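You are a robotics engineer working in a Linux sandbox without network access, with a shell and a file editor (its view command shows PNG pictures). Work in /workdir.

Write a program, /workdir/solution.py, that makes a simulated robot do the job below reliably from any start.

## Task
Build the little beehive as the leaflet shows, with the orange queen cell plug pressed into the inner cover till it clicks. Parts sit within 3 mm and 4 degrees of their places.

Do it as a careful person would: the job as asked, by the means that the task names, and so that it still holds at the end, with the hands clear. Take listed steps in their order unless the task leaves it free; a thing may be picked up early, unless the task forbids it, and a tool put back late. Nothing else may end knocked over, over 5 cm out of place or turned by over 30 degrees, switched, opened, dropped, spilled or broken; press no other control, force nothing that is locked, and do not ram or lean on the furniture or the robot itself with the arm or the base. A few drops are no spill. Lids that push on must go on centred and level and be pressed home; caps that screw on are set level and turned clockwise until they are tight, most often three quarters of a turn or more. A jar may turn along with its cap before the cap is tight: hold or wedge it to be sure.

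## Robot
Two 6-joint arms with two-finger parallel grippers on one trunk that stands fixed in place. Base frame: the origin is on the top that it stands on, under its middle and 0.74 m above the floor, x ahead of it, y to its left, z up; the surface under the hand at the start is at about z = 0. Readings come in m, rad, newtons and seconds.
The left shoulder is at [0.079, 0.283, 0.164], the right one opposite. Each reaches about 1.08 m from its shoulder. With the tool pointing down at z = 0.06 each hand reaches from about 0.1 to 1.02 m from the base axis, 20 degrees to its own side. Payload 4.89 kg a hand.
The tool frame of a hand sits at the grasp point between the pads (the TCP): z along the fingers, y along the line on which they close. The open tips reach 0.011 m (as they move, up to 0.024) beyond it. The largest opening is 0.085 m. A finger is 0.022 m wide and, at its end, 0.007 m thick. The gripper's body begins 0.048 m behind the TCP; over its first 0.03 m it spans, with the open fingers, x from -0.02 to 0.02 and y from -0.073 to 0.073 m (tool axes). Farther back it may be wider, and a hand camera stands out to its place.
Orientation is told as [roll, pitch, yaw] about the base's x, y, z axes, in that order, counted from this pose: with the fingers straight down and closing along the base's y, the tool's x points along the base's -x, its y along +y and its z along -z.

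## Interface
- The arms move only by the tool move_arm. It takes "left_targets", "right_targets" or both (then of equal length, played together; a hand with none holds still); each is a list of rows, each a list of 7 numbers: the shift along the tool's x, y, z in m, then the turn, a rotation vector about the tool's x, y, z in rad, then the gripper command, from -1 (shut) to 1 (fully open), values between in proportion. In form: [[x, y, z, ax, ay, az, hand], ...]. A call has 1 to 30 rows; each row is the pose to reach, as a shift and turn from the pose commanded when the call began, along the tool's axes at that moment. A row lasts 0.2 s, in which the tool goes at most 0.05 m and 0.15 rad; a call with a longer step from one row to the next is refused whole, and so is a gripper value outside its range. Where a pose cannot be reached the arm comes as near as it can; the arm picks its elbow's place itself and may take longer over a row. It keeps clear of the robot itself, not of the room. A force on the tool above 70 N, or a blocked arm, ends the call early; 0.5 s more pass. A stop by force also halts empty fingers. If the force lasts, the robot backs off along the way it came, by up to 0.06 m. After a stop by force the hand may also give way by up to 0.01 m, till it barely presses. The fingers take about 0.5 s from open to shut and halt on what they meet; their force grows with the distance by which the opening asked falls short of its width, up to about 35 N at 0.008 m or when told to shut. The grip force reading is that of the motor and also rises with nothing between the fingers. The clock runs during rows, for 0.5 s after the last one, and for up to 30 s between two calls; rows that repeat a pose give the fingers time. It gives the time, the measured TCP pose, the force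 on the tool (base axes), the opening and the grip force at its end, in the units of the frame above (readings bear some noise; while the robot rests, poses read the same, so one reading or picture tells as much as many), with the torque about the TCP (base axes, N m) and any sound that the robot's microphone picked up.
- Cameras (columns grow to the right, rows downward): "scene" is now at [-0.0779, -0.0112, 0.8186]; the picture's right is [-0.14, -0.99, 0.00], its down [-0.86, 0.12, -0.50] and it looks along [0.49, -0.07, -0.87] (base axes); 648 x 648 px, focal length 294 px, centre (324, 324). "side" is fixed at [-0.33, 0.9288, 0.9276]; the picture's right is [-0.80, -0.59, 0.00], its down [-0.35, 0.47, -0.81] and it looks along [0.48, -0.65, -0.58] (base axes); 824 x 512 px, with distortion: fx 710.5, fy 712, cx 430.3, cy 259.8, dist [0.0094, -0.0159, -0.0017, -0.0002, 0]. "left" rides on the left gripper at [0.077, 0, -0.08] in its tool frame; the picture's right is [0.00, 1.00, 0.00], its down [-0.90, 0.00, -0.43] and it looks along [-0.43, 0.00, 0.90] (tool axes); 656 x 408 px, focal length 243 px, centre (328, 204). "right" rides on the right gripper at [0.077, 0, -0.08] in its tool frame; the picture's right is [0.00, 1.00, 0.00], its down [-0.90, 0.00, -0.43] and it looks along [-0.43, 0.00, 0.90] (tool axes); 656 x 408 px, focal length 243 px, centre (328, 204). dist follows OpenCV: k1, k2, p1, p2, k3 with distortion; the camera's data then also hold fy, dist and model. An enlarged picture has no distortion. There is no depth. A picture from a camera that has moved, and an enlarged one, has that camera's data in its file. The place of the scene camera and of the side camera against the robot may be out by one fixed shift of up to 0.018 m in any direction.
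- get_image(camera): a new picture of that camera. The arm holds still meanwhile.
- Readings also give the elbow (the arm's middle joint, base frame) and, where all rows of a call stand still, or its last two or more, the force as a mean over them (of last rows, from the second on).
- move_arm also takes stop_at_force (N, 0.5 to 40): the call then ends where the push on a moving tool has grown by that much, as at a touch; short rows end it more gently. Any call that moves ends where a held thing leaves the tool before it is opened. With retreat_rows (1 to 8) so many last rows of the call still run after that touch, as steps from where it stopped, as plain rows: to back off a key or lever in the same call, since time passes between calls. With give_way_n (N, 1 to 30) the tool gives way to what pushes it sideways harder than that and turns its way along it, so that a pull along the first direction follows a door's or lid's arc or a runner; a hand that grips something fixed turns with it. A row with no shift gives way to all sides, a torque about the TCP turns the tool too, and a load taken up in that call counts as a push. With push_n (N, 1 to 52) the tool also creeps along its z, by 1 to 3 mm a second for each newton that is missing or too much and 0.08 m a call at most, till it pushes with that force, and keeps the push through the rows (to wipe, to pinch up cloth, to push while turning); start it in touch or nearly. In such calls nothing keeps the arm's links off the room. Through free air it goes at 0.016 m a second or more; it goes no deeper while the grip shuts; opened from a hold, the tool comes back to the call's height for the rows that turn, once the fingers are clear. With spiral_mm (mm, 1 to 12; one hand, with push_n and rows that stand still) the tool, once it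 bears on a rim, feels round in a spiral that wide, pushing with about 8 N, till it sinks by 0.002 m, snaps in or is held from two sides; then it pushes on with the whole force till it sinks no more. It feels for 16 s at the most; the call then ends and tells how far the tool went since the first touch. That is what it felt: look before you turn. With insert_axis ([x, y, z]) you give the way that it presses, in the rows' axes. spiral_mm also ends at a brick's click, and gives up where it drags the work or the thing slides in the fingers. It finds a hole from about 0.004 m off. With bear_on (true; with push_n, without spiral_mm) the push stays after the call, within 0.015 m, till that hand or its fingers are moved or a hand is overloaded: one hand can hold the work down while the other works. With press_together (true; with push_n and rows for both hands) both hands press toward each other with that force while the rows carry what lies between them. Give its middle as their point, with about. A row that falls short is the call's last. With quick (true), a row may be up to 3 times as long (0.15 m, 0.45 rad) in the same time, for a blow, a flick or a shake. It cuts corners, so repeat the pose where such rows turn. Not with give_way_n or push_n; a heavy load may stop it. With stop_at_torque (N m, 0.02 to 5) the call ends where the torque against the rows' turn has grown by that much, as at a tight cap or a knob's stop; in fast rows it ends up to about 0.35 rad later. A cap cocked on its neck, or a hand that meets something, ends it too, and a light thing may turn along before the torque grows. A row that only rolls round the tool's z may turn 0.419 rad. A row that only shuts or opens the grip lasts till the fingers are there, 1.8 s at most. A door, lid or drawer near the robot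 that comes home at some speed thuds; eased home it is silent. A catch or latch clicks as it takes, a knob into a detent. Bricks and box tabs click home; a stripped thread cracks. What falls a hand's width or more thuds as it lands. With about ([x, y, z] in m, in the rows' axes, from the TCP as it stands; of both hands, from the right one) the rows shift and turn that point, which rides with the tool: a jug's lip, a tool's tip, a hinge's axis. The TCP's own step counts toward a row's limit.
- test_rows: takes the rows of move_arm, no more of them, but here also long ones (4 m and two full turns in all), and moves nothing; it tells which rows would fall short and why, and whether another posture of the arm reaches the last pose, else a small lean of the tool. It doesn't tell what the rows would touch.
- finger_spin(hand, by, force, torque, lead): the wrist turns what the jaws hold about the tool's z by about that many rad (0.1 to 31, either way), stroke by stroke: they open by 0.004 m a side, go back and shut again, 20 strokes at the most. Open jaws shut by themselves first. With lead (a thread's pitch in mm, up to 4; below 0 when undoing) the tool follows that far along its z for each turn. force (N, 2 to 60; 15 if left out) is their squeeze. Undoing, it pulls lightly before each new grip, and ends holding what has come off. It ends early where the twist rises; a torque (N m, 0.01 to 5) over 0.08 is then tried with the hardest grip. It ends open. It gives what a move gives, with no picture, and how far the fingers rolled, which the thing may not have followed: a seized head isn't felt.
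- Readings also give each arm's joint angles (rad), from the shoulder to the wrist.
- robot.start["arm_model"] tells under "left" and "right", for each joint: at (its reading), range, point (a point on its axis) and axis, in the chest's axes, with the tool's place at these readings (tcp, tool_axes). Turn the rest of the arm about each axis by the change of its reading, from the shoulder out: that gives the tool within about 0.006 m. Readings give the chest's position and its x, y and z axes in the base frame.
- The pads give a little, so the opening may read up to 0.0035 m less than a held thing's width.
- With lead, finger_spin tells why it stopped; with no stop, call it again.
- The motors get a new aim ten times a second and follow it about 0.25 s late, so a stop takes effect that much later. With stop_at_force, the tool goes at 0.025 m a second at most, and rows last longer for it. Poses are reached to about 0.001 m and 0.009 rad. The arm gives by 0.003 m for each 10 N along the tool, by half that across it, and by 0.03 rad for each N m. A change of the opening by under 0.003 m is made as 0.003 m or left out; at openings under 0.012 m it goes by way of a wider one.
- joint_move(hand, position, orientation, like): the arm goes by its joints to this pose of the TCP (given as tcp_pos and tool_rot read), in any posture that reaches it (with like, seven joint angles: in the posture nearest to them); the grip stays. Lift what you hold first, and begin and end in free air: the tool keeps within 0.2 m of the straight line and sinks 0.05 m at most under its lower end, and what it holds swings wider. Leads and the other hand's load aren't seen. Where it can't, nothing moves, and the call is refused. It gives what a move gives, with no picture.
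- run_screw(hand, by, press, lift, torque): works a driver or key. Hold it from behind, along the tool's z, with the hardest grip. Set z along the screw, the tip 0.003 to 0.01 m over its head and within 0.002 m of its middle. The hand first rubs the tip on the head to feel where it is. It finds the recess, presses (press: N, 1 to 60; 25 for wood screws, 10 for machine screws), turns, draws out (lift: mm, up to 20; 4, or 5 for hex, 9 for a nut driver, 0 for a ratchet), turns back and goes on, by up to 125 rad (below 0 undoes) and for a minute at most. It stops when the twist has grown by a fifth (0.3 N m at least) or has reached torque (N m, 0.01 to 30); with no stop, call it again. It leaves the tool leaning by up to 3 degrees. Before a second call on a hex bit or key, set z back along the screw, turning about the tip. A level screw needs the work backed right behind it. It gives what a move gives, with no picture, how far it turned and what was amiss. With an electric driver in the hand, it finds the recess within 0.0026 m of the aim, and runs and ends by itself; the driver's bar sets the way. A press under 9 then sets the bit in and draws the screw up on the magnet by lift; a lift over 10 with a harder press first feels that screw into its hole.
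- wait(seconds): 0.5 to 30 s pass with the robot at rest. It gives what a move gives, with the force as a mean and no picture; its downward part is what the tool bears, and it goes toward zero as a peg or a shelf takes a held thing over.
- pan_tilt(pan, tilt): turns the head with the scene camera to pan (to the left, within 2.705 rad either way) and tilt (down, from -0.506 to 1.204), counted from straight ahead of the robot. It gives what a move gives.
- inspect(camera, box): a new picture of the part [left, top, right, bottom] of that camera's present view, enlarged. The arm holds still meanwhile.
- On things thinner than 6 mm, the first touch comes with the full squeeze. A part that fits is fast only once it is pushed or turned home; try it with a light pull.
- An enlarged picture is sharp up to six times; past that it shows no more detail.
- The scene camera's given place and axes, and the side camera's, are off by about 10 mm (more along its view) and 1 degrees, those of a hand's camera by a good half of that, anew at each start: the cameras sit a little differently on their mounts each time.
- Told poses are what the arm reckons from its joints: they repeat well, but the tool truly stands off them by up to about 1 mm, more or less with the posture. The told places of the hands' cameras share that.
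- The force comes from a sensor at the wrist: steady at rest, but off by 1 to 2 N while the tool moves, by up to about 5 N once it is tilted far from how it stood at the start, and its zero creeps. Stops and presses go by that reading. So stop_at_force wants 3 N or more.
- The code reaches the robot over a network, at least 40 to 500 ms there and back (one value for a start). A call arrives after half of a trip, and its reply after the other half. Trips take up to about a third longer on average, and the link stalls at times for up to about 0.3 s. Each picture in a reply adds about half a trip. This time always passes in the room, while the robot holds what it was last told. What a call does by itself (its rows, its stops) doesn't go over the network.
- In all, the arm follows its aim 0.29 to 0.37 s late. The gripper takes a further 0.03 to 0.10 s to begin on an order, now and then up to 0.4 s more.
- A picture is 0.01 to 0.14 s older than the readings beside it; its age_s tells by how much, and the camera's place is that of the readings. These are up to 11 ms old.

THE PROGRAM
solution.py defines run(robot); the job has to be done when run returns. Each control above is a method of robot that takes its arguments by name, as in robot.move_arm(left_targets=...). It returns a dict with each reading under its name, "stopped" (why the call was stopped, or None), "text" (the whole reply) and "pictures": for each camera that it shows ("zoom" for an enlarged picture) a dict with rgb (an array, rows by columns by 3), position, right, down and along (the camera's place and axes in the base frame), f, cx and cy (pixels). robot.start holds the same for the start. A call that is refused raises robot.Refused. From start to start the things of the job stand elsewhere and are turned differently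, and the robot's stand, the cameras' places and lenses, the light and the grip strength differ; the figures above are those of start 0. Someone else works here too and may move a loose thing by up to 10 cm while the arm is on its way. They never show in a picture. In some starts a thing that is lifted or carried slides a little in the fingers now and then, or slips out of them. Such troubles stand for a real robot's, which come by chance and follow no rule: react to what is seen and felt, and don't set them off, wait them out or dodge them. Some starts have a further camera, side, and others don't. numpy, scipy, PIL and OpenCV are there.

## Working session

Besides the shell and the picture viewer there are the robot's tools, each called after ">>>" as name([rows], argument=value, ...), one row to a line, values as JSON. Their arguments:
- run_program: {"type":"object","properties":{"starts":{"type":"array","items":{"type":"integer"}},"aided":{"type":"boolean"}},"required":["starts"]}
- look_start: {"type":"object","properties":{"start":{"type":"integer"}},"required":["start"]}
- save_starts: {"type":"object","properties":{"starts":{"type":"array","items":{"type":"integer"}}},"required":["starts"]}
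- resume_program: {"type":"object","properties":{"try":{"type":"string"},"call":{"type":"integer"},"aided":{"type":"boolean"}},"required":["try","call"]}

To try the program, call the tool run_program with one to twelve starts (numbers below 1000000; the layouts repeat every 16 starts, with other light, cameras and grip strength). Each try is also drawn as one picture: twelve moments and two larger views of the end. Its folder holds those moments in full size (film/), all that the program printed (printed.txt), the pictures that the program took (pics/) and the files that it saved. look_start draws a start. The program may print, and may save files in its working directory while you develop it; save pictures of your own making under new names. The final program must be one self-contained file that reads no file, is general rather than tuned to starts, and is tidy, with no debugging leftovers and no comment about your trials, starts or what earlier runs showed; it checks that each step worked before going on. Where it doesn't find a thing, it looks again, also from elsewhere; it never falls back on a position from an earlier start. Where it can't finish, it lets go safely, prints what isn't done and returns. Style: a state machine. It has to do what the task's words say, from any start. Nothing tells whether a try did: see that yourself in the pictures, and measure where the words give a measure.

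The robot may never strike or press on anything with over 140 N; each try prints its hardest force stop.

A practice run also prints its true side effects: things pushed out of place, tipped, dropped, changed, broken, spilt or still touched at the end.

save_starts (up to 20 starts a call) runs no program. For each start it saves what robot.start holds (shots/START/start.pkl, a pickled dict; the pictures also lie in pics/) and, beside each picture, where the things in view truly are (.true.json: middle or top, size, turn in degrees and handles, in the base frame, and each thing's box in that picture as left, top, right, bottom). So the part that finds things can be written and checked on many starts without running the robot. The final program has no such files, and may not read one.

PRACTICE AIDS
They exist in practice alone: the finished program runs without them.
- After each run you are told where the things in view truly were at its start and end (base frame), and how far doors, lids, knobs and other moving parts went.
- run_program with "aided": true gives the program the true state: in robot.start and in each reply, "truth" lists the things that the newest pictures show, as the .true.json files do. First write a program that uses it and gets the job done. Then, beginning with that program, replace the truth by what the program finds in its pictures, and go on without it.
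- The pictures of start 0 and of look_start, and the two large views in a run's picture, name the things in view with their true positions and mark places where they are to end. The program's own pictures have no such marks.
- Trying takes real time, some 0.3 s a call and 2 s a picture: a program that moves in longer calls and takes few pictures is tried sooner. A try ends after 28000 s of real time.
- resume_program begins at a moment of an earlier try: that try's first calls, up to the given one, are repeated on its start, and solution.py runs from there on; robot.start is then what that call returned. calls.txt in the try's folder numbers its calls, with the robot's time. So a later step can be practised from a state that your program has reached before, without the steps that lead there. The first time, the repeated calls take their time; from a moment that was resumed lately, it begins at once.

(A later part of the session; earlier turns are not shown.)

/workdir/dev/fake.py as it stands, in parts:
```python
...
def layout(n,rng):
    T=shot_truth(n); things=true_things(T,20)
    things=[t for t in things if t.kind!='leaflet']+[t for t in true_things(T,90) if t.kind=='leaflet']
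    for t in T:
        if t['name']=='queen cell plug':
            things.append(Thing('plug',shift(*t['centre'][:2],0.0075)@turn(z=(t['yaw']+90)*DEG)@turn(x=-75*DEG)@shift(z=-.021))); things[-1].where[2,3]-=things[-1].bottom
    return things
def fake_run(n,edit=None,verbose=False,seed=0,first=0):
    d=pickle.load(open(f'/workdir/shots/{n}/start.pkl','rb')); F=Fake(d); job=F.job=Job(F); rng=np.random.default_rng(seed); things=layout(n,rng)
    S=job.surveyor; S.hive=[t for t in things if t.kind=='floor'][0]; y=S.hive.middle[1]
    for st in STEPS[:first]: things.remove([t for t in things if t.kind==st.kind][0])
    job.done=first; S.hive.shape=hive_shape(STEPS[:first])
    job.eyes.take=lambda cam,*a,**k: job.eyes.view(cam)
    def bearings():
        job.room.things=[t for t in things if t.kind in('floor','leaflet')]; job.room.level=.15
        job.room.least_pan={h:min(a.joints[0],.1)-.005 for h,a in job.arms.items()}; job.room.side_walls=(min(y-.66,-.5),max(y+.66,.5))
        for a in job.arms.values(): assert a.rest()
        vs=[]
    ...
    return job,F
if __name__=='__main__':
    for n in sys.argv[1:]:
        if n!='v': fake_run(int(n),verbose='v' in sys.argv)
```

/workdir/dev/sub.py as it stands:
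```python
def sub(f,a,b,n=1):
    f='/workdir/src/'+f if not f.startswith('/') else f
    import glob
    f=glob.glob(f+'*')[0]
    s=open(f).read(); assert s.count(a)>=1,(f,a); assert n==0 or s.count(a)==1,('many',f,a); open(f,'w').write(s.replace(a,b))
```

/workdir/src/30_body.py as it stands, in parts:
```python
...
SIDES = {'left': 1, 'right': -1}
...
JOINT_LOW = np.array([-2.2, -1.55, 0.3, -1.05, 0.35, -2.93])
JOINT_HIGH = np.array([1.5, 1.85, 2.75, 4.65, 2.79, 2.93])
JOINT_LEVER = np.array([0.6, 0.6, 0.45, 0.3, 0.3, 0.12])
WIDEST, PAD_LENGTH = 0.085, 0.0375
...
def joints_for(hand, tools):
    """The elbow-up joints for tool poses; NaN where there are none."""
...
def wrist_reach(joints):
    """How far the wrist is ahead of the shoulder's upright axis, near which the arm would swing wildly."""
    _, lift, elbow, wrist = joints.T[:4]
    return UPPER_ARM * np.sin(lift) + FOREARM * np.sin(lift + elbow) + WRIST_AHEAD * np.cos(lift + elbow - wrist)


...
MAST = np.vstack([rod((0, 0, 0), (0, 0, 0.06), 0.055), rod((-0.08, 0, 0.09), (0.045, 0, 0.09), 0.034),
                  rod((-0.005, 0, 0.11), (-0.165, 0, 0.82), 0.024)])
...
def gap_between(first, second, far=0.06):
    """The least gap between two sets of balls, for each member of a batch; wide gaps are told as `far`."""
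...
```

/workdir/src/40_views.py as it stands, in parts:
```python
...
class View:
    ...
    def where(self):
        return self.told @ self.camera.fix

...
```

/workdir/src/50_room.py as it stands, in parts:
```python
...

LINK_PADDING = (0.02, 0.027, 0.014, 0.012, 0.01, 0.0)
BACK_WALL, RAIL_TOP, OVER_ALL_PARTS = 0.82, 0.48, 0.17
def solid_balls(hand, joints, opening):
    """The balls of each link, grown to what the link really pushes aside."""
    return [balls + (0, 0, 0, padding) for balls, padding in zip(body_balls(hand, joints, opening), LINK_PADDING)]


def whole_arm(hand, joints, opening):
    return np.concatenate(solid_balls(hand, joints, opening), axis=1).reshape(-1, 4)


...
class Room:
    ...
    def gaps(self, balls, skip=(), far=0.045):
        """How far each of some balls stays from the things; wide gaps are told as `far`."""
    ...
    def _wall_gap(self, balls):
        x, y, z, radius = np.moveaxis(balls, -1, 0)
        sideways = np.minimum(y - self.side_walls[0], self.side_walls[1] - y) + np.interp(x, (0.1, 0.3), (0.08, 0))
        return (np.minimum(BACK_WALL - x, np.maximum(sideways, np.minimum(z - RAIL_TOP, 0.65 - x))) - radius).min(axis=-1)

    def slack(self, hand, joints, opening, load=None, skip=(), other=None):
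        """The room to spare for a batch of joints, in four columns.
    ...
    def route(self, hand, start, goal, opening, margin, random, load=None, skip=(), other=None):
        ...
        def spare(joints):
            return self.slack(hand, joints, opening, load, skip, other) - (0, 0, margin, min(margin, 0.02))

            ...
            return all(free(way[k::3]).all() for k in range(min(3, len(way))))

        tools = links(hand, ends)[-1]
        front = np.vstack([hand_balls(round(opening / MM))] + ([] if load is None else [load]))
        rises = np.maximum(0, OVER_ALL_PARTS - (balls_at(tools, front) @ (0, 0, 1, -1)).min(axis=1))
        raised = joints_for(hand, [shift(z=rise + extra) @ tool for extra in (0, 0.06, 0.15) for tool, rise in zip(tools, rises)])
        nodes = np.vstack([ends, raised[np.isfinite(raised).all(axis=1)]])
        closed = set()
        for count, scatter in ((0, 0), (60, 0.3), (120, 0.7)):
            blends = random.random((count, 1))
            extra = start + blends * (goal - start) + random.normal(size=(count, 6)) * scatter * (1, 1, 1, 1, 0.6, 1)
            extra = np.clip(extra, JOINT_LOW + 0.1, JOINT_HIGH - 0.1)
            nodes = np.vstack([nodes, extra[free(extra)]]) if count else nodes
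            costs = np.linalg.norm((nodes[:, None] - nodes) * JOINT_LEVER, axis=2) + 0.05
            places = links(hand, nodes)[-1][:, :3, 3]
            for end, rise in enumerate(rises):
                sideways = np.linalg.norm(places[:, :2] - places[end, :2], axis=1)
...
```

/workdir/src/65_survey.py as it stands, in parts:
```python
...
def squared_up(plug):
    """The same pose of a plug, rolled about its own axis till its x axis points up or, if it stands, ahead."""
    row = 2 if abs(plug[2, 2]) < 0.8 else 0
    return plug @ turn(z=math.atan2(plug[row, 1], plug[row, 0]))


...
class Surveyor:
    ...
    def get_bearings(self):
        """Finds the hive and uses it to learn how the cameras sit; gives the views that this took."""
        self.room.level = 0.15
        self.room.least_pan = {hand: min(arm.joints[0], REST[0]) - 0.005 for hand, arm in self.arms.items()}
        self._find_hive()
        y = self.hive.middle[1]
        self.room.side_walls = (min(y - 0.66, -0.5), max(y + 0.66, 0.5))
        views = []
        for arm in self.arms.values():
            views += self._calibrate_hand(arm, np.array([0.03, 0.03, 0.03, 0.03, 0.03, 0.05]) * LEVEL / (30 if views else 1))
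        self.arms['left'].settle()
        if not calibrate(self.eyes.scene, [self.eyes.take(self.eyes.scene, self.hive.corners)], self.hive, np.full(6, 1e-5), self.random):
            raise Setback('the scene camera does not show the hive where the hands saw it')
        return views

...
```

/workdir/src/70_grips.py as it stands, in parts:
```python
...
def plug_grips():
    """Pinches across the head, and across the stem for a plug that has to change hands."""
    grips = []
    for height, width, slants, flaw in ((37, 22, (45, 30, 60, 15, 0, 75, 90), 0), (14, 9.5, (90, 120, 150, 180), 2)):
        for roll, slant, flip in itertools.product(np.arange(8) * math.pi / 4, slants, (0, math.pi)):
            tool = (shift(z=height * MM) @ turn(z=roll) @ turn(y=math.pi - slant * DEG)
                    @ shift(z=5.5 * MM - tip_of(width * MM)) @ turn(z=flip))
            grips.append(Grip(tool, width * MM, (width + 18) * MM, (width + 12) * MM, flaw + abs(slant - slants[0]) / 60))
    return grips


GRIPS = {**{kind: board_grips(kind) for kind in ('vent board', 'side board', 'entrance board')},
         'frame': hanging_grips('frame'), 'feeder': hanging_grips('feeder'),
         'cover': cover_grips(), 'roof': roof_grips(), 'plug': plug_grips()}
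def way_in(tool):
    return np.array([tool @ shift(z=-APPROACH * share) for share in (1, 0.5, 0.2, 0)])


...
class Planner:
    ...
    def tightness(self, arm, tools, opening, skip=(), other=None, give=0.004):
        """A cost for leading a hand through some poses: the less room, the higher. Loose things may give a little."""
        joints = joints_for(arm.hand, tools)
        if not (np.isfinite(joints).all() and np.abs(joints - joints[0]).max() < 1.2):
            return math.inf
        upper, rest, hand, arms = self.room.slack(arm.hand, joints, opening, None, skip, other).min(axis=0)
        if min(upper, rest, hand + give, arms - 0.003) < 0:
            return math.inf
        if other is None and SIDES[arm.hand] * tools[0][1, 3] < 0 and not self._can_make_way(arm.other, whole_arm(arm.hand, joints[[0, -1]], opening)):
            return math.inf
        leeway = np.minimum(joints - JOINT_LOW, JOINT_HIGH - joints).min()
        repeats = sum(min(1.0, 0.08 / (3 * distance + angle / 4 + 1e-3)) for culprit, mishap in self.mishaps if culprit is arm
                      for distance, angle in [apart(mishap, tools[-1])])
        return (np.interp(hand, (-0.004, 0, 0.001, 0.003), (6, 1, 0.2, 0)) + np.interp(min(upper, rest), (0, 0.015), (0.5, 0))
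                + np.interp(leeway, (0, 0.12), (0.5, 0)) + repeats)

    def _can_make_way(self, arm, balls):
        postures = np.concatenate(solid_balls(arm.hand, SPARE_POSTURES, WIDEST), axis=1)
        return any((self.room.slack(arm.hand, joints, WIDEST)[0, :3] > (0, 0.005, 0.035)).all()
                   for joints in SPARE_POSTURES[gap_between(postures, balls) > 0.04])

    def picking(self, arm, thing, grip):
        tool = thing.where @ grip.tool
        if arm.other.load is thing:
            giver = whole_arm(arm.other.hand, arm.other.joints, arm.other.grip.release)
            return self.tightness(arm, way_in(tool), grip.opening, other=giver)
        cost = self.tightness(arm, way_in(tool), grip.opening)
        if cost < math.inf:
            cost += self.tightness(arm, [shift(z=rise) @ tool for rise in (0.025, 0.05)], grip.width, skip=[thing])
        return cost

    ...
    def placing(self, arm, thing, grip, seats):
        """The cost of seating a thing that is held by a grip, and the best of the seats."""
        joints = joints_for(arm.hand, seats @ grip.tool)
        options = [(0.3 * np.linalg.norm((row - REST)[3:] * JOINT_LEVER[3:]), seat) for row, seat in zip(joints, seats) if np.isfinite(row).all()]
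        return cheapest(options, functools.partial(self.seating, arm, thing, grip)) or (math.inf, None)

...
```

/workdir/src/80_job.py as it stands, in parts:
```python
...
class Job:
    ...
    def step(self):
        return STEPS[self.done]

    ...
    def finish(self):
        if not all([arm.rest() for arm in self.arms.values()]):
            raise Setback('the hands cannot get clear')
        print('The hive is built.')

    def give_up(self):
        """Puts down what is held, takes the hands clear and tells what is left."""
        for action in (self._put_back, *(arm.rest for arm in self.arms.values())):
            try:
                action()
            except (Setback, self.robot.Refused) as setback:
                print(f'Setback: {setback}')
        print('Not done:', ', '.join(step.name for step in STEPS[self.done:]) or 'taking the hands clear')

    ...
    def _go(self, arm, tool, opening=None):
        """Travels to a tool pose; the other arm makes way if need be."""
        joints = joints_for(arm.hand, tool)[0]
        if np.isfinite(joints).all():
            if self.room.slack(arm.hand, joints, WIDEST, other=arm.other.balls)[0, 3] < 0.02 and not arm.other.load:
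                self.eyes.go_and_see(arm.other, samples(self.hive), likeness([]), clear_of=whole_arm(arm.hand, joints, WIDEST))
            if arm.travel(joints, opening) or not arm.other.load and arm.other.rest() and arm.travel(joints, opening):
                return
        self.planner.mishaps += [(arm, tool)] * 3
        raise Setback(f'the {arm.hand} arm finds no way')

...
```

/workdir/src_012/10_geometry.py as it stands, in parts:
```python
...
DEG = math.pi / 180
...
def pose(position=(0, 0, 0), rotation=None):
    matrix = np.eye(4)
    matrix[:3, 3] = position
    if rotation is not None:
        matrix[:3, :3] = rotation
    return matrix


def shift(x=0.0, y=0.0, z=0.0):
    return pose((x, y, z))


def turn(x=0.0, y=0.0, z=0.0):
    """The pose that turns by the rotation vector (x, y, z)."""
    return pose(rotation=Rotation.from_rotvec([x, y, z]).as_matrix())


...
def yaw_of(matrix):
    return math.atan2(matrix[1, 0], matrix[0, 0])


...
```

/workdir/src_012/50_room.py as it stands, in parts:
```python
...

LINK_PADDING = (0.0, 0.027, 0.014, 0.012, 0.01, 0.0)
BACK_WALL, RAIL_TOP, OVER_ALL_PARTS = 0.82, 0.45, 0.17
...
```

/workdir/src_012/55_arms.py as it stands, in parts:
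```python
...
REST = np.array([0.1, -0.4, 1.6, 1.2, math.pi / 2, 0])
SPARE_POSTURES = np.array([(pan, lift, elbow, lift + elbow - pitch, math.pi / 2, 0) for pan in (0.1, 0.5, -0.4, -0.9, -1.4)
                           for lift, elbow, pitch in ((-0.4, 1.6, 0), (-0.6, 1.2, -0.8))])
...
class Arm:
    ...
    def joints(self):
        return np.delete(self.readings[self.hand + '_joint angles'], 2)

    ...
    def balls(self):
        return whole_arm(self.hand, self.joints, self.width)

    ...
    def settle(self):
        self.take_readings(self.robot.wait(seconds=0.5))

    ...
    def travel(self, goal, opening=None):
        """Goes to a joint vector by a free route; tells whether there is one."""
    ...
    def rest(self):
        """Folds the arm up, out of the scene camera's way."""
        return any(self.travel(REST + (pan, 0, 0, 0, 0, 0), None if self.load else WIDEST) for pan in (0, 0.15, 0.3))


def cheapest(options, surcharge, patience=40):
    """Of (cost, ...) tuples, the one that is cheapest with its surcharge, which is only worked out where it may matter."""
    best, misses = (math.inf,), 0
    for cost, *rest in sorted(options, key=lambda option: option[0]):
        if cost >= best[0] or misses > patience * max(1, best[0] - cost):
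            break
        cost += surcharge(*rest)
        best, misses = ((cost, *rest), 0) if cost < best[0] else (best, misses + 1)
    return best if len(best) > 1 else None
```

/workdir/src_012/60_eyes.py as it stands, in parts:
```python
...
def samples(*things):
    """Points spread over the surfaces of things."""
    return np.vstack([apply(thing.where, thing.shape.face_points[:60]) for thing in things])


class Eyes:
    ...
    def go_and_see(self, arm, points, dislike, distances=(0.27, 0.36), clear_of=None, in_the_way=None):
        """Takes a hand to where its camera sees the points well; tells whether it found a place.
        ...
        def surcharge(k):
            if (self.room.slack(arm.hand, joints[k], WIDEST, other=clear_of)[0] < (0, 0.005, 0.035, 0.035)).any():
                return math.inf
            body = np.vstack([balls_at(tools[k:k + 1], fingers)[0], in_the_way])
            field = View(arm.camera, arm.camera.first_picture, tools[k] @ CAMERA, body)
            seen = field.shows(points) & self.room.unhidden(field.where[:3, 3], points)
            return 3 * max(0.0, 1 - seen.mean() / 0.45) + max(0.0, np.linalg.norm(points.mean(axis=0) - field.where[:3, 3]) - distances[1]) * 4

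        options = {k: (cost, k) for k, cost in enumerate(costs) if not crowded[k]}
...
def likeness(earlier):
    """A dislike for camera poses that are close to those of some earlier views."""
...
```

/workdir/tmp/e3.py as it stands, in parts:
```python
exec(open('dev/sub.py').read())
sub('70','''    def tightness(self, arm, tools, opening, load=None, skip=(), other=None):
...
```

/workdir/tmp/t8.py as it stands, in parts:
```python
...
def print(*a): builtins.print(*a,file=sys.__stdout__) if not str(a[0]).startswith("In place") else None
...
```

```bash
cd /workdir && cat > dev/why.py <<'E'
# why.py layout step : slack of each grip
import sys
exec(open('/workdir/dev/fake.py').read().split("if __name__")[0])
class Stop(Exception): pass
def state_at(n,k):
    got={}
    def edit(job,rng):
        pick=job.planner.pick
        def p(things,arms,seats,pref):
            if job.done==k: got['job']=job; raise Stop
            return pick(things,arms,seats,pref)
        job.planner.pick=p
    try: fake_run(n,edit)
    except Stop: pass
    return got['job']
def parts(job,arm,tools,opening,skip=()):
    R=job.room; j=joints_for(arm.hand,tools)
    if not np.isfinite(j).all(): return 'noik'
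    base,upper,fore,wrist,flange,gripper=solid_balls(arm.hand,j,opening)
    d=dict(upper=R.gaps(upper,skip).min()-.002,fore=R.gaps(np.concatenate([fore,wrist,flange],1),skip).min()-.008,hand=R.gaps(gripper,skip).min(),table=(gripper[...,2]-gripper[...,3]).min(),
       reach=wrist_reach(j).min()-.06,selfb=gap_between(np.concatenate([flange,gripper],1),base).min()-.002,selfu=gap_between(np.concatenate([flange,gripper],1),upper).min()-.002,
       mast=gap_between(np.concatenate([upper,fore,wrist,flange,gripper],1),MAST).min()-.008,wall=R._wall_gap(np.concatenate([fore,wrist,flange,gripper],1)).min())
    s=' '.join(f'{k}{v*1e3:.0f}' for k,v in d.items() if v<0.002)
    if SIDES[arm.hand]*tools[0][1,3]<0 and not job.planner._can_make_way(arm.other,whole_arm(arm.hand,j[[0,-1]],opening)): s+=' noway'
    return s+' el%.2f'%j[:,2].max()
if __name__=='__main__':
    job=state_at(int(sys.argv[1]),int(sys.argv[2])); most=float(sys.argv[3])
    for t in job.room.things:
        if t.kind!=job.step.kind: continue
        if t.kind=='plug': t.where=squared_up(t.where)
        print(t.kind,t.middle,yaw_of(t.where)/DEG,t.where[:3,2])
        for arm in job.arms.values():
            for g in GRIPS[t.kind]:
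                tool=t.where@g.tool
                if g.flaw>most or tool[2,2]>-0.3: continue
                a=parts(job,arm,way_in(tool),g.opening)
                if a=='noik': continue
                print(arm.hand[0],'f%.1f'%g.flaw,(g.tool[:3,3]*1e3).round(),tool[:3,2],'pick',a,'| %.1f'%job.planner.picking(arm,t,g),'place %.1f'%job.planner.placing(arm,t,g,job.seats)[0])
E
export OMP_NUM_THREADS=1; python dev/why.py 1 2 1.4 | cut -c1-150 | head -70
```

```text
side board [0.23 0.49 0.07] -100.0 [0. 0. 1.]
l f0.0 [  0.   0. 110.] [ 0.  0. -1.] pick upper-6 selfb-31 selfu-31 mast-32 el2.66 | inf place 0.1
l f0.3 [ -2.   0. 112.] [-0.04 -0.25 -0.97] pick upper-15 selfb-3 selfu-4 el2.57 | inf place 0.1
l f0.3 [  2.   0. 112.] [ 0.04  0.25 -0.97] pick selfb-9 selfu-10 mast-101 el2.74 | inf place 0.1
l f0.3 [  2.   0. 112.] [ 0.04  0.25 -0.97] pick selfb-44 selfu-45 mast-101 el2.74 | inf place 0.1
l f0.7 [ -5.   0. 113.] [-0.09 -0.49 -0.87] pick upper-19 el2.48 | inf place 0.0
l f1.0 [ -7.   0. 111.] [-0.12 -0.7  -0.71] pick upper-21 el2.40 | inf place 0.0
l f1.3 [ -7.   0. 108.] [-0.15 -0.85 -0.5 ] pick upper-22 hand-0 el2.33 | inf place inf
l f0.4 [-20.   0. 110.] [ 0.  0. -1.] pick upper-9 selfb-18 selfu-20 mast-16 el2.65 | inf place 0.1
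l f0.8 [-22.   0. 112.] [-0.04 -0.25 -0.97] pick upper-17 el2.55 | inf place 0.1
l f0.8 [-18.   0. 112.] [ 0.04  0.25 -0.97] pick selfb-0 selfu-1 mast-83 el2.74 | inf place 0.1
l f0.8 [-18.   0. 112.] [ 0.04  0.25 -0.97] pick selfb-36 selfu-37 mast-83 el2.74 | inf place 0.1
l f1.1 [-25.   0. 113.] [-0.09 -0.49 -0.87] pick upper-20 el2.45 | inf place 0.2
l f0.4 [ 20.   0. 110.] [ 0.  0. -1.] pick upper-2 selfb-14 selfu-15 mast-54 el2.66 | inf place 0.1
l f0.4 [ 20.   0. 110.] [ 0.  0. -1.] pick upper-2 selfb-40 selfu-40 mast-54 el2.66 | inf place 0.1
l f0.8 [ 18.   0. 112.] [-0.04 -0.25 -0.97] pick upper-14 selfb-14 selfu-15 el2.58 | inf place 0.1
l f0.8 [ 22.   0. 112.] [ 0.04  0.25 -0.97] pick selfb-15 selfu-16 mast-108 el2.74 | inf place 0.1
l f0.8 [ 22.   0. 112.] [ 0.04  0.25 -0.97] pick selfb-49 selfu-49 mast-108 el2.74 | inf place 0.1
l f1.1 [ 15.   0. 113.] [-0.09 -0.49 -0.87] pick upper-19 el2.51 | inf place 0.0
l f0.9 [-40.   0. 110.] [ 0.  0. -1.] pick upper-12 selfb-5 selfu-6 mast2 el2.63 | inf place 0.3
l f1.2 [-42.   0. 112.] [-0.04 -0.25 -0.97] pick upper-18 el2.52 | inf place inf
l f1.2 [-38.   0. 112.] [ 0.04  0.25 -0.97] pick upper-0 mast-63 el2.74 | inf place 0.4
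l f1.2 [-38.   0. 112.] [ 0.04  0.25 -0.97] pick upper-0 selfb-25 selfu-26 mast-63 el2.74 | inf place 0.5
l f0.9 [ 40.   0. 110.] [ 0.  0. -1.] pick selfb-24 selfu-25 mast-67 el2.66 | inf place 0.3
l f0.9 [ 40.   0. 110.] [ 0.  0. -1.] pick selfb-47 selfu-46 mast-67 el2.66 | inf place 0.3
l f1.2 [ 38.   0. 112.] [-0.04 -0.25 -0.97] pick upper-12 selfb-24 selfu-24 mast-5 el2.59 | inf place 0.4
l f1.2 [ 42.   0. 112.] [ 0.04  0.25 -0.97] pick selfb-17 selfu-18 mast-58 el2.73 | inf place inf
l f1.2 [ 42.   0. 112.] [ 0.04  0.25 -0.97] pick selfb-49 selfu-48 mast-58 el2.73 | inf place inf
r f0.3 [  2.   0. 112.] [ 0.04  0.25 -0.97] pick mast-7 noway el0.64 | inf place 0.1
r f0.7 [  5.   0. 113.] [ 0.09  0.49 -0.87] pick  noway el1.11 | inf place 0.1
r f1.0 [  7.   0. 111.] [ 0.12  0.7  -0.71] pick  noway el1.39 | inf place 0.1
r f1.3 [  7.   0. 108.] [ 0.15  0.85 -0.5 ] pick fore-23 hand-0 noway el1.53 | inf place inf
r f0.8 [-18.   0. 112.] [ 0.04  0.25 -0.97] pick mast-12 noway el0.46 | inf place 0.1
r f1.1 [-15.   0. 113.] [ 0.09  0.49 -0.87] pick mast0 noway el1.02 | inf place 0.1
r f0.8 [ 22.   0. 112.] [ 0.04  0.25 -0.97] pick mast-1 noway el0.78 | inf place 0.1
r f1.1 [ 25.   0. 113.] [ 0.09  0.49 -0.87] pick  noway el1.20 | inf place 0.3
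r f1.2 [ 42.   0. 112.] [ 0.04  0.25 -0.97] pick  noway el0.89 | inf place inf
```

```bash
cd /workdir && export OMP_NUM_THREADS=1; cat > tmp/p9.py <<'E'
exec(open('/workdir/dev/why.py').read().split("if __name__")[0].replace('exec(open','exec(open',1)) if False else None
src=open('/workdir/dev/why.py').read(); exec(src[:src.rindex("if __name__")])
job=state_at(1,2); t=[t for t in job.room.things if t.kind=='side board'][0]; L,R=job.arms.values()
rows=[]
for g in GRIPS[t.kind]:
    tool=t.where@g.tool; a=parts(job,L,way_in(tool),g.opening)
    if a!='noik':
        worst=min([0]+[float(x) for x in __import__('re').findall(r'-\d+',a)])
        if worst>-9: print('l f%.1f'%g.flaw,(g.tool[:3,3]*1e3).round(),tool[:3,2],a,'place %.1f'%job.planner.placing(L,t,g,job.seats)[0])
rng=np.random.default_rng(0)
P=np.array([(pan,lift,el,lift+el-p,math.pi/2,0) for pan in np.arange(-1.4,1.5,.3) for lift,el,p in((-.4,1.6,0),(-.6,1.2,-.8),(-.9,1.2,-1.2),(-.3,.6,-1.2))])
ok=(job.room.slack('left',P,WIDEST)[:,:3]>(0,.005,.035)).all(1); B=np.concatenate(solid_balls('left',P,WIDEST),1)
for g in GRIPS[t.kind]:
    tool=t.where@g.tool; j=joints_for('right',way_in(tool))
    if g.flaw<1.3 and np.isfinite(j).all():
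        gp=gap_between(B,whole_arm('right',j[[0,-1]],g.opening)); gp[~ok]=-1; k=np.argsort(-gp)[:2]; print('r f%.1f'%g.flaw,tool[:3,2],gp[k]*1e3,P[k,:3].ravel())
E
python tmp/p9.py | cut -c1-160
```

```text
r f0.3 [ 0.04  0.25 -0.97] [28.34 28.34] [ 1.3 -0.4  1.6  1.  -0.4  1.6]
r f0.7 [ 0.09  0.49 -0.87] [17.73 17.73] [ 1.3 -0.4  1.6  1.  -0.4  1.6]
r f1.0 [ 0.12  0.7  -0.71] [6.93 6.93] [ 0.4 -0.4  1.6  0.7 -0.4  1.6]
r f0.8 [ 0.04  0.25 -0.97] [41.46 31.65] [ 1.3 -0.4  1.6  1.  -0.4  1.6]
r f1.1 [ 0.09  0.49 -0.87] [24.24 24.24] [ 1.3 -0.4  1.6  1.  -0.4  1.6]
r f0.8 [ 0.04  0.25 -0.97] [17.24 17.24] [ 1.3 -0.4  1.6  1.  -0.4  1.6]
r f1.1 [ 0.09  0.49 -0.87] [9.16 9.16] [ 0.4 -0.4  1.6  0.7 -0.4  1.6]
r f1.2 [ 0.04  0.25 -0.97] [8.79 8.79] [ 1.3 -0.4  1.6  1.  -0.4  1.6]
r f1.0 [0.17 0.98 0.  ] [6.81 6.81] [ 0.4 -0.4  1.6  0.7 -0.4  1.6]
```

```bash
cd /workdir && export OMP_NUM_THREADS=1; cat > tmp/e4.py <<'E'
exec(open('dev/sub.py').read())
sub('50','LINK_PADDING = (0.02,','LINK_PADDING = (0.0,')
sub('50','- (0, 0, margin, min(margin, 0.02))','- (0, margin - 0.01, margin, min(margin, 0.02))')
sub('60','< (0, 0.005, 0.035, 0.035)).any()','< (0, 0.015, 0.035, 0.035)).any()')
sub('70','> (0, 0.005, 0.035)).all()','> (0, 0.015, 0.035)).all()')
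E
python tmp/e4.py; python tmp/p9.py | cut -c1-160; for l in 5 11; do python dev/why.py $l 9 1.0 | cut -c1-150 | grep -v 'place inf' | head -24; done
```

```text
r f0.3 [ 0.04  0.25 -0.97] [48.34 31.61] [ 1.3 -0.4  1.6  1.  -0.4  1.6]
r f0.7 [ 0.09  0.49 -0.87] [37.73 36.45] [ 1.3 -0.4  1.6  1.  -0.4  1.6]
r f1.0 [ 0.12  0.7  -0.71] [26.93 26.93] [ 0.4 -0.4  1.6  0.7 -0.4  1.6]
r f0.8 [ 0.04  0.25 -0.97] [57.26 31.65] [ 1.3 -0.4  1.6  1.  -0.4  1.6]
r f1.1 [ 0.09  0.49 -0.87] [44.24 30.42] [ 1.3 -0.4  1.6  1.  -0.4  1.6]
r f0.8 [ 0.04  0.25 -0.97] [37.24 31.03] [ 1.3 -0.4  1.6  1.  -0.4  1.6]
r f1.1 [ 0.09  0.49 -0.87] [29.16 29.16] [ 1.3 -0.4  1.6  1.  -0.4  1.6]
r f1.2 [ 0.04  0.25 -0.97] [28.79 28.79] [ 1.3 -0.4  1.6  1.  -0.4  1.6]
r f1.0 [0.17 0.98 0.  ] [26.81 26.81] [ 0.4 -0.4  1.6  0.7 -0.4  1.6]
plug [0.12 0.06 0.01] 29.999999999999986 [-0.84 -0.48  0.26]
l f0.0 [ 9. -9. 50.] [ 0.23  0.71 -0.67] pick table-10 mast-38 noway el1.90 | inf place 0.1
l f0.0 [ 9. -9. 50.] [ 0.23  0.71 -0.67] pick table-10 mast-53 noway el1.90 | inf place 0.0
l f0.2 [ 11. -11.  46.] [-0.03  0.69 -0.72] pick table-9 mast-21 el1.91 | inf place 0.1
l f0.2 [ 11. -11.  46.] [-0.03  0.69 -0.72] pick table-9 mast-26 el1.91 | inf place 0.0
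l f0.0 [13. -0. 50.] [ 0.43  0.25 -0.87] pick mast-81 el2.30 | inf place 0.1
l f0.0 [13. -0. 50.] [ 0.43  0.25 -0.87] pick mast-81 el2.30 | inf place 0.0
l f0.2 [16. -0. 46.] [ 0.22  0.13 -0.97] pick mast-34 el2.40 | inf place 0.1
l f0.2 [16. -0. 46.] [ 0.22  0.13 -0.97] pick mast-44 el2.40 | inf place 0.0
r f0.2 [ 7. -7. 53.] [ 0.47  0.68 -0.57] pick table-11 mast-60 el2.71 | inf place 0.1
r f0.2 [ 7. -7. 53.] [ 0.47  0.68 -0.57] pick table-11 mast-59 el2.71 | inf place 0.0
r f0.5 [ 13. -13.  42.] [-0.28  0.63 -0.73] pick table-8 mast1 el2.70 | inf place 0.1
r f0.5 [ 13. -13.  42.] [-0.28  0.63 -0.73] pick table-8 mast-9 el2.70 | inf place 0.1
r f0.0 [13. -0. 50.] [ 0.43  0.25 -0.87] pick mast-62 el2.40 | inf place 0.1
r f0.0 [13. -0. 50.] [ 0.43  0.25 -0.87] pick mast-63 el2.40 | inf place 0.0
r f0.2 [16. -0. 46.] [ 0.22  0.13 -0.97] pick mast-34 el2.32 | inf place 0.1
r f0.2 [16. -0. 46.] [ 0.22  0.13 -0.97] pick mast-44 el2.32 | inf place 0.0
r f0.5 [18. -0. 42.] [-0.  0. -1.] pick mast-9 el2.20 | inf place 0.1
r f0.5 [18. -0. 42.] [-0.  0. -1.] pick mast-20 el2.20 | inf place 0.1
plug [ 0.24 -0.32  0.01] 92.0 [ 0.03 -0.97  0.26]
l f0.5 [ 13. -13.  42.] [-0.69  0.05 -0.73] pick fore-32 hand-20 table-8 el0.76 | inf place 0.3
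l f0.5 [ 13. -13.  42.] [-0.69  0.05 -0.73] pick fore-32 hand-12 table-8 el0.76 | inf place 0.4
l f0.2 [16. -0. 46.] [-0.01  0.26 -0.97] pick  noway el0.83 | inf place 0.1
l f0.2 [16. -0. 46.] [-0.01  0.26 -0.97] pick  noway el0.83 | inf place 0.1
l f0.5 [18. -0. 42.] [-0. -0. -1.] pick  el1.20 | 0.0 place 0.3
l f0.5 [18. -0. 42.] [-0. -0. -1.] pick  el1.20 | 0.0 place 0.4
l f0.2 [11. 11. 46.] [ 0.6   0.35 -0.72] pick table-9 mast-82 noway el0.85 | inf place 0.1
l f0.2 [11. 11. 46.] [ 0.6   0.35 -0.72] pick table-9 mast-82 noway el0.85 | inf place 0.1
l f0.5 [13. 13. 42.] [ 0.68  0.1  -0.73] pick table-8 mast-42 noway el1.21 | inf place 0.3
r f0.0 [ 9. -9. 50.] [-0.52  0.54 -0.67] pick table-10 el2.53 | inf place 0.1
r f0.0 [ 9. -9. 50.] [-0.52  0.54 -0.67] pick table-10 el2.53 | inf place 0.0
r f0.2 [ 7. -7. 53.] [-0.38  0.73 -0.57] pick hand-9 table-11 el2.59 | inf place 0.1
r f0.2 [ 7. -7. 53.] [-0.38  0.73 -0.57] pick hand-9 table-11 el2.59 | inf place 0.0
r f0.2 [ 11. -11.  46.] [-0.62  0.3  -0.72] pick hand-5 table-9 el2.48 | inf place 0.1
r f0.2 [ 11. -11.  46.] [-0.62  0.3  -0.72] pick table-9 el2.48 | inf place 0.0
r f0.5 [ 3. -3. 55.] [-0.21  0.88 -0.43] pick fore-3 hand-19 table-12 el2.63 | inf place 0.1
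r f0.5 [ 3. -3. 55.] [-0.21  0.88 -0.43] pick fore-3 hand-22 table-12 el2.63 | inf place 0.0
r f0.5 [ 13. -13.  42.] [-0.69  0.05 -0.73] pick fore-32 hand-20 table-8 el2.42 | inf place 0.2
r f0.5 [ 13. -13.  42.] [-0.69  0.05 -0.73] pick fore-32 hand-12 table-8 el2.42 | inf place 0.4
```

```bash
cd /workdir && export OMP_NUM_THREADS=1; cat > tmp/e5.py <<'E'
exec(open('dev/sub.py').read())
sub('30','1.85, 2.75, 4.65','1.85, 2.78, 4.65')
sub('70','gap_between(postures, balls) > 0.04]','gap_between(postures, balls) > 0.026]')
sub('60','''            if (self.room.slack(arm.hand, joints[k], WIDEST, other=clear_of)[0] < (0, 0.015, 0.035, 0.035)).any():
                return math.inf
''','''            spare = self.room.slack(arm.hand, joints[k], WIDEST, other=clear_of)[0]
            if (spare < (0, 0.015, 0.035, 0.021)).any():
                return math.inf
''')
sub('60','''            return 3 * max(0.0, 1 - seen.mean() / 0.45) + max(0.0, np.linalg.norm(points.mean(axis=0) - field.where[:3, 3]) - distances[1]) * 4
''','''            too_far = max(0.0, np.linalg.norm(points.mean(axis=0) - field.where[:3, 3]) - distances[1])
            return 3 * max(0.0, 1 - seen.mean() / 0.45) + 4 * too_far + np.interp(spare[3], (0.02, 0.04), (3, 0))
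''')
sub('70','(45, 30, 60, 15, 0, 75, 90), 0), (14, 9.5, (90, 120, 150, 180), 2)','(45, 30, 60, 15, 0, 68, 75, 82, 90), 0), (14, 9.5, (90, 120, 150, 180), 5)')
E
python tmp/e5.py; (python dev/fake.py 0 1 2 3 4 5 6 7 > tmp/o1.txt 2>&1 & python dev/fake.py 8 10 11 12 13 14 15 > tmp/o2.txt 2>&1; wait); cat tmp/o1.txt tmp/o2.txt | grep -v '^    {}' | sed -E 's/[a-z]+ ?:[lr] c0\.[0-9] f0\.[0-9]( \| )?//g' | grep -v '^ *$' | cut -c1-330
```

```text
0 done 11 sim 433 calls 240 cpu {'choose': 4, 'reach': 10} []
1 done 11 sim 444 calls 240 cpu {'choose': 4, 'reach': 6, 'carry': 4} ['Setback: the hands cannot get clear']
    side :r c5.0 f1.0 | plug:l c1.6 f0.6 | 
2 done 11 sim 465 calls 257 cpu {'choose': 10, 'reach': 2, 'carry': 3} []
    frame:l c7.5 f1.4 | frame:r c1.0 f0.4 | feede:r c1.4 f0.7 | 
3 done 11 sim 435 calls 235 cpu {'choose': 4, 'reach': 2} []
4 done 11 sim 406 calls 226 cpu {'choose': 4, 'reach': 2} []
5 done 11 sim 435 calls 234 cpu {'choose': 5, 'reach': 2, 'carry': 2} []
    side :l c1.2 f0.0 | plug:r c2.7 f0.6 | 
6 done 11 sim 422 calls 233 cpu {'get_bearings': 2, 'choose': 4} []
7 done 11 sim 456 calls 251 cpu {'get_bearings': 2, 'choose': 5, 'reach': 2} []
    feede:r c6.2 f2.2 | feede:l c1.3 f0.0 | 
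8 done 11 sim 420 calls 228 cpu {'choose': 4, 'reach': 2} []
    feede:r c1.2 f0.7 | 
10 done 11 sim 427 calls 233 cpu {'choose': 4, 'reach': 4} []
11 done 11 sim 444 calls 238 cpu {'get_bearings': 4, 'choose': 5, 'reach': 7, 'carry': 2} []
    plug:l c3.3 f0.5 | 
    {'reach': [41, 16, 12, 3]}
12 done 11 sim 446 calls 237 cpu {'choose': 5, 'reach': 3} []
    feede:r c1.1 f0.7 | 
13 done 11 sim 422 calls 232 cpu {'choose': 4, 'reach': 4} []
    feede:r c1.6 f0.3 | 
14 done 11 sim 423 calls 232 cpu {'choose': 4, 'reach': 3} []
15 done 11 sim 430 calls 235 cpu {'get_bearings': 2, 'choose': 4, 'reach': 2} []
```

```bash
cd /workdir && export OMP_NUM_THREADS=1; cat > tmp/e6.py <<'E'
exec(open('dev/sub.py').read())
sub('55','''def cheapest(''','''def rest_both(arms):
    """Folds both arms up; one that is hemmed in by the other waits for it."""
    waiting = [arm for arm in arms.values() if not arm.rest()]
    return all([arm.rest() for arm in waiting])


def cheapest(''')
sub('65','''        for arm in self.arms.values():
            arm.rest()
        self.arms['left'].settle()''','''        rest_both(self.arms)
        self.arms['left'].settle()''',0)
sub('80','''if not all([arm.rest() for arm in self.arms.values()]):''','''if not rest_both(self.arms):''')
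sub('80','''for action in (self._put_back, *(arm.rest for arm in self.arms.values())):''','''for action in (self._put_back, functools.partial(rest_both, self.arms)):''')
sub('/workdir/dev/fake.py',"things=layout(n,rng)\n","things=layout(n,rng); job.random.random(seed*7)\n    for t in things: t.where=shift(*rng.normal(size=2)*.001*(seed>0))@t.where@turn(z=rng.normal()*.01*(seed>0))\n")
sub('/workdir/dev/fake.py',"fake_run(int(n),verbose='v' in sys.argv)","fake_run(int(n.split(':')[0]),verbose='v' in sys.argv,seed=int((n+':0').split(':')[1]))")
E
python tmp/e6.py; cat > dev/fk.sh <<'E'
#!/bin/bash
export OMP_NUM_THREADS=1; cd /workdir
(python dev/fake.py $1 > tmp/o1.txt 2>&1 & python dev/fake.py $2 > tmp/o2.txt 2>&1; wait); cat tmp/o1.txt tmp/o2.txt | grep -v '^    {}' | sed -E 's/[a-z]+ ?:[lr] c[01]\.[0-9] f0\.[0-9]( \| )?//g; s/cpu \{[^}]*\}//' | grep -v '^ *$' | cut -c1-330
E
chmod +x dev/fk.sh; dev/fk.sh "1:1 1:2 1:3 1:4 5:1 5:2 5:3" "11:1 11:2 11:3 11:4 11:5 2:1 7:1"
```

```text
1 done 11 sim 443 calls 237  []
    side :r c5.1 f1.0 | 
1 done 11 sim 494 calls 270  ['Setback: the right arm finds no way']
    side :r c14.6 f1.9 | side :l c4.8 f1.0 | 
1 done 11 sim 445 calls 239  []
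    side :r c5.0 f1.0 | 
    {'finish': [43, 37, 45, 2]}
1 done 11 sim 442 calls 237  []
    side :r c5.0 f1.0 | 
5 done 11 sim 439 calls 236  []
    plug:r c2.7 f0.6 | 
5 done 11 sim 434 calls 234  []
    plug:r c2.7 f0.6 | 
5 done 11 sim 439 calls 239  []
    plug:r c2.7 f0.6 | 
    {'grasp': [29, 3, 0, 44]}
11 done 11 sim 449 calls 243  ['Setback: the left arm finds no way']
    plug:l c3.3 f0.5 | plug:l c4.1 f0.2 | 
    {'reach': [41, 4, 21, 3]}
11 done 11 sim 468 calls 254  ['Setback: the left arm finds no way', 'Setback: the left arm finds no way']
    plug:l c3.3 f0.5 | plug:l c4.2 f0.5 | plug:l c8.3 f0.5 | 
    {'reach': [40, 17, 35, 3]}
11 done 11 sim 437 calls 234  []
    plug:l c3.3 f0.5 | 
    {'reach': [40, 16, 19, 3]}
11 done 11 sim 457 calls 244  ['Setback: the left arm finds no way']
    plug:l c3.3 f0.5 | plug:l c4.3 f0.5 | 
    {'reach': [43, 17, 26, 2]}
11 done 11 sim 457 calls 245  ['Setback: the left arm finds no way']
    plug:l c3.3 f0.5 | plug:l c4.1 f0.2 | 
    {'reach': [39, 5, 31, 2]}
2 done 11 sim 469 calls 258  []
    frame:l c7.5 f1.4 | 
7 done 11 sim 451 calls 251  []
    feede:r c6.3 f2.2 | 
```

```bash
cd /workdir && export OMP_NUM_THREADS=1; cat > tmp/p10.py <<'E'
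src=open('/workdir/dev/fake.py').read(); exec(src[:src.rindex("if __name__")])
def edit(job,rng):
    route=job.room.route
    def r(hand,start,goal,opening,margin,random,load=None,skip=(),other=None):
        x=route(hand,start,goal,opening,margin,random,load,skip,other)
        if job.done==int(sys.argv[3]): print(job.robot.state,hand,margin,start,goal,(job.room.slack(hand,np.array([start,goal]),opening,load,skip,other)*1e3).round().ravel(),None if x is None else len(x))
        return x
    job.room.route=r
fake_run(int(sys.argv[1]),edit,seed=int(sys.argv[2]))
E
python tmp/p10.py 11 1 9 | cut -c1-200;python tmp/p10.py 11 2 9 | cut -c1-200
```

```text
11 done 11 sim 389 calls 210 cpu {'choose': 6, 'reach': 20, 'carry': 12} ['Setback: the left arm finds no way']
    vent :l c0.2 f0.0 | side :l c0.3 f0.0 | side :l c0.6 f0.3 | entra:l c0.2 f0.0 | frame:r c0.6 f0.2 | frame:r c0.9 f0.3 | frame:r c0.8 f0.3 | feede:r c0.6 f0.0 | cover:l c0.2 f0.0 | plug:l c3.3 f0.5
    {'reach': [43, 5, 35, 3]}
11 done 9 sim 390 calls 229 cpu {'choose': 113, 'reach': 74, 'offer': 11} ['Setback: the left arm finds no way', 'Setback: the left arm finds no way']
    vent :l c0.2 f0.0 | side :l c0.3 f0.0 | side :l c0.6 f0.3 | entra:l c0.2 f0.0 | frame:r c0.6 f0.2 | frame:r c0.8 f0.3 | frame:r c0.8 f0.3 | feede:r c0.6 f0.0 | cover:l c0.2 f0.0 | plug:l c3.3 f0.5
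    {'reach': [43, 17, 35, 3], 'grasp': [43, 17, -4, 60], 'offer': [43, 24, -9, 60]}
```

```bash
cd /workdir && export OMP_NUM_THREADS=1; sed -i 's/if job.done==int(sys.argv\[3\]): print(/if job.done==int(sys.argv[3]) and next(CNT)<16: print(/; s/(job.room.slack(hand,np.array(\[start,goal\]),opening,load,skip,other)\*1e3).round().ravel(),None if x is None else len(x))/(job.room.slack(hand,np.array([start,goal]),opening,load,skip,other)*1e3).round().ravel(),None if x is None else len(x),file=sys.stderr)/; s/^def edit/CNT=itertools.count()\ndef edit/' tmp/p10.py; python tmp/p10.py 11 1 9 2>&1| cut -c1-200
```

```text
reach left 0.02 [0.83 0.54 1.15 1.69 1.57 0.25] [ 1.16  0.77  1.12  1.9   1.57 -0.37] [ 43.  37.  45.  60.  43.  37.  45. -71.] None
reach left 0.01 [0.83 0.54 1.15 1.69 1.57 0.25] [ 1.16  0.77  1.12  1.9   1.57 -0.37] [ 43.  37.  45.  60.  43.  37.  45. -71.] None
reach right 0.02 [-0.86 -0.21  2.24  1.19  0.87 -1.21] [ 0.1  -0.4   1.6   1.2   1.57  0.  ] [43. 37. 45. 60. 43. 37. 45.  3.] 4
reach left 0.02 [0.83 0.54 1.15 1.69 1.57 0.25] [ 1.16  0.77  1.12  1.9   1.57 -0.37] [43. 37. 45.  3. 43. 37. 45. 41.] None
reach left 0.01 [0.83 0.54 1.15 1.69 1.57 0.25] [ 1.16  0.77  1.12  1.9   1.57 -0.37] [43. 37. 45.  3. 43. 37. 45. 41.] None
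recover left 0.02 [0.83 0.54 1.15 1.69 1.57 0.25] [ 0.1  -0.4   1.6   1.2   1.57  0.  ] [43. 37. 45.  3. 43. 37. 45. 60.] 1
recover right 0.02 [ 0.1  -0.4   1.6   1.2   1.57  0.  ] [ 0.1  -0.4   1.6   1.2   1.57  0.  ] [43. 37. 45. 60. 43. 37. 45. 60.] 1
recover left 0.02 [ 0.1  -0.4   1.6   1.2   1.57  0.  ] [ 0.12 -0.34  1.9   1.29  1.18 -0.08] [43. 37. 45. 60. 43. 34. 45. 60.] 1
recover right 0.02 [ 0.1  -0.4   1.6   1.2   1.57  0.  ] [-0.02 -0.26  1.82  1.17  1.86  0.07] [43. 37. 45. 60. 43. 37. 45. 60.] 1
reach right 0.02 [-0.02 -0.26  1.82  1.17  1.86  0.07] [0.78 0.26 1.18 1.08 1.94 1.04] [43. 37. 45. 60. 43. 37. 45. 43.] 1
reach left 0.02 [ 0.12 -0.34  1.9   1.29  1.18 -0.08] [1.2  1.03 0.6  1.39 1.66 2.81] [43. 34. 45. 43. 43.  5. 45. 46.] None
reach left 0.01 [ 0.12 -0.34  1.9   1.29  1.18 -0.08] [1.2  1.03 0.6  1.39 1.66 2.81] [43. 34. 45. 43. 43.  5. 45. 46.] None
reach right 0.02 [0.78 0.26 1.18 1.08 1.94 1.04] [ 0.1  -0.4   1.6   1.2   1.57  0.  ] [43. 37. 45. 43. 43. 37. 45. 60.] 1
reach left 0.02 [ 0.12 -0.34  1.9   1.29  1.18 -0.08] [1.2  1.03 0.6  1.39 1.66 2.81] [43. 34. 45. 60. 43.  5. 45. 26.] None
reach left 0.01 [ 0.12 -0.34  1.9   1.29  1.18 -0.08] [1.2  1.03 0.6  1.39 1.66 2.81] [43. 34. 45. 60. 43.  5. 45. 26.] 2
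carry right 0.02 [ 0.1  -0.4   1.6   1.2   1.57  0.  ] [0.7  0.22 1.25 1.16 1.89 1.26] [43. 37. 45. 13. 43. 37. 45. 51.] 2
11 done 11 sim 389 calls 210 cpu {'choose': 6, 'reach': 21, 'carry': 12} ['Setback: the left arm finds no way']
    vent :l c0.2 f0.0 | side :l c0.3 f0.0 | side :l c0.6 f0.3 | entra:l c0.2 f0.0 | frame:r c0.6 f0.2 | frame:r c0.9 f0.3 | frame:r c0.8 f0.3 | feede:r c0.6 f0.0 | cover:l c0.2 f0.0 | plug:l c3.3 f0.5
    {'reach': [43, 5, 35, 3]}
```

```bash
cd /workdir && export OMP_NUM_THREADS=1; cat > tmp/e7.py <<'E'
exec(open('dev/sub.py').read())
sub('55','''        return any(self.travel(REST + (pan, 0, 0, 0, 0, 0), None if self.load else WIDEST) for pan in (0, 0.15, 0.3))
''','''        return any(self.travel(REST + (pan, 0, 0, 0, 0, 0), None if self.load else WIDEST) for pan in (0, 0.15, 0.3))

    def refuges(self, balls):
        """The spare postures that keep this arm clear of some balls."""
        postures = np.concatenate(solid_balls(self.hand, SPARE_POSTURES, WIDEST), axis=1)
        postures = SPARE_POSTURES[gap_between(postures, balls) > 0.026]
        return (joints for joints in postures if (self.room.slack(self.hand, joints, WIDEST)[0, :3] > (0, 0.015, 0.035)).all())

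    def make_way(self, goal):
        """Goes to the refuge that lies farthest from the other arm's straight way to a joint vector."""
        way = [whole_arm(self.other.hand, joints, WIDEST) for joints in np.linspace(self.other.joints, goal, 6)]
        refuges = sorted(self.refuges(way[-1]), key=lambda joints: -sum(
            gap_between(whole_arm(self.hand, joints, WIDEST)[None], balls, 0.15)[0] for balls in way))
        return any(self.travel(joints, WIDEST) for joints in refuges[:2])
''')
sub('70','''        if other is None and SIDES[arm.hand] * tools[0][1, 3] < 0 and not self._can_make_way(arm.other, whole_arm(arm.hand, joints[[0, -1]], opening)):
            return math.inf
''','''        if other is None and SIDES[arm.hand] * tools[0][1, 3] < 0:
            if next(arm.other.refuges(whole_arm(arm.hand, joints[[0, -1]], opening)), None) is None:
                return math.inf
''')
s=open('src/70_grips.py').read(); a=s.index('    def _can_make_way'); b=s.index('    def picking'); open('src/70_grips.py','w').write(s[:a]+s[b:])
sub('80','''            if self.room.slack(arm.hand, joints, WIDEST, other=arm.other.balls)[0, 3] < 0.02 and not arm.other.load:
                self.eyes.go_and_see(arm.other, samples(self.hive), likeness([]), clear_of=whole_arm(arm.hand, joints, WIDEST))
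            if arm.travel(joints, opening) or not arm.other.load and arm.other.rest() and arm.travel(joints, opening):
                return
''','''            if arm.travel(joints, opening):
                return
            for retreat in (False, True):
                if retreat:
                    arm.rest()
                if (arm.other.load or arm.other.make_way(joints)) and arm.travel(joints, opening):
                    return
''')
sub('80','''"""Travels to a tool pose; the other arm makes way if need be."""''','''"""Travels to a tool pose. If need be the other arm makes way, and this one draws back first to let it."""''')
sub('50','((0, 0), (60, 0.3), (120, 0.7))','((0, 0), (60, 0.3), (120, 0.7), (200, 0.5))')
E
python tmp/e7.py; dev/fk.sh "1:1 1:2 1:3 1:4 1:5 5:3" "11:1 11:2 11:3 11:4 11:5 11:6"
```

```text
1 done 11 sim 447 calls 239  []
    side :r c5.1 f1.0 | 
1 done 11 sim 486 calls 263  []
    side :r c14.6 f1.9 | side :l c4.8 f1.0 | 
1 done 11 sim 450 calls 240  []
    side :r c5.0 f1.0 | 
    {'finish': [43, 37, 45, 2]}
1 done 11 sim 451 calls 240  []
    side :r c5.0 f1.0 | 
1 done 11 sim 446 calls 238  []
    side :r c5.0 f1.0 | 
5 done 11 sim 439 calls 239  []
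    plug:r c2.7 f0.6 | 
    {'grasp': [29, 3, 0, 44]}
11 done 11 sim 453 calls 246  ['Setback: the left arm finds no way']
    plug:l c3.3 f0.5 | plug:l c4.1 f0.2 | 
    {'reach': [41, 5, 30, 3], 'carry': [43, 12, 39, 3]}
11 done 11 sim 482 calls 268  ['Setback: the left arm finds no way', 'Setback: the left arm finds no way']
    plug:l c3.3 f0.5 | plug:l c4.2 f0.5 | plug:l c8.3 f0.5 | plug:l c9.2 f0.5 | 
    {'reach': [40, 17, 27, 3]}
11 done 11 sim 495 calls 264  ['Setback: the left arm finds no way', 'Setback: the left arm finds no way']
    plug:l c3.3 f0.5 | plug:l c4.1 f0.2 | 
    {'reach': [40, 4, 12, 3]}
11 done 11 sim 445 calls 243  ['Setback: the left arm finds no way']
    plug:l c3.3 f0.5 | plug:l c4.3 f0.5 | 
    {'reach': [43, 17, 35, 2]}
11 done 11 sim 470 calls 258  ['Setback: the left arm finds no way', 'Setback: the left arm finds no way']
    plug:l c3.3 f0.5 | plug:l c4.1 f0.2 | plug:l c6.8 f0.5 | 
11 done 11 sim 473 calls 261  ['Setback: the left arm finds no way', 'Setback: the left arm finds no way']
    plug:l c3.3 f0.5 | plug:l c4.1 f0.5 | plug:l c7.0 f0.2 | 
    {'reach': [41, 6, 19, 4], 'carry': [43, 12, 16, 3]}
```

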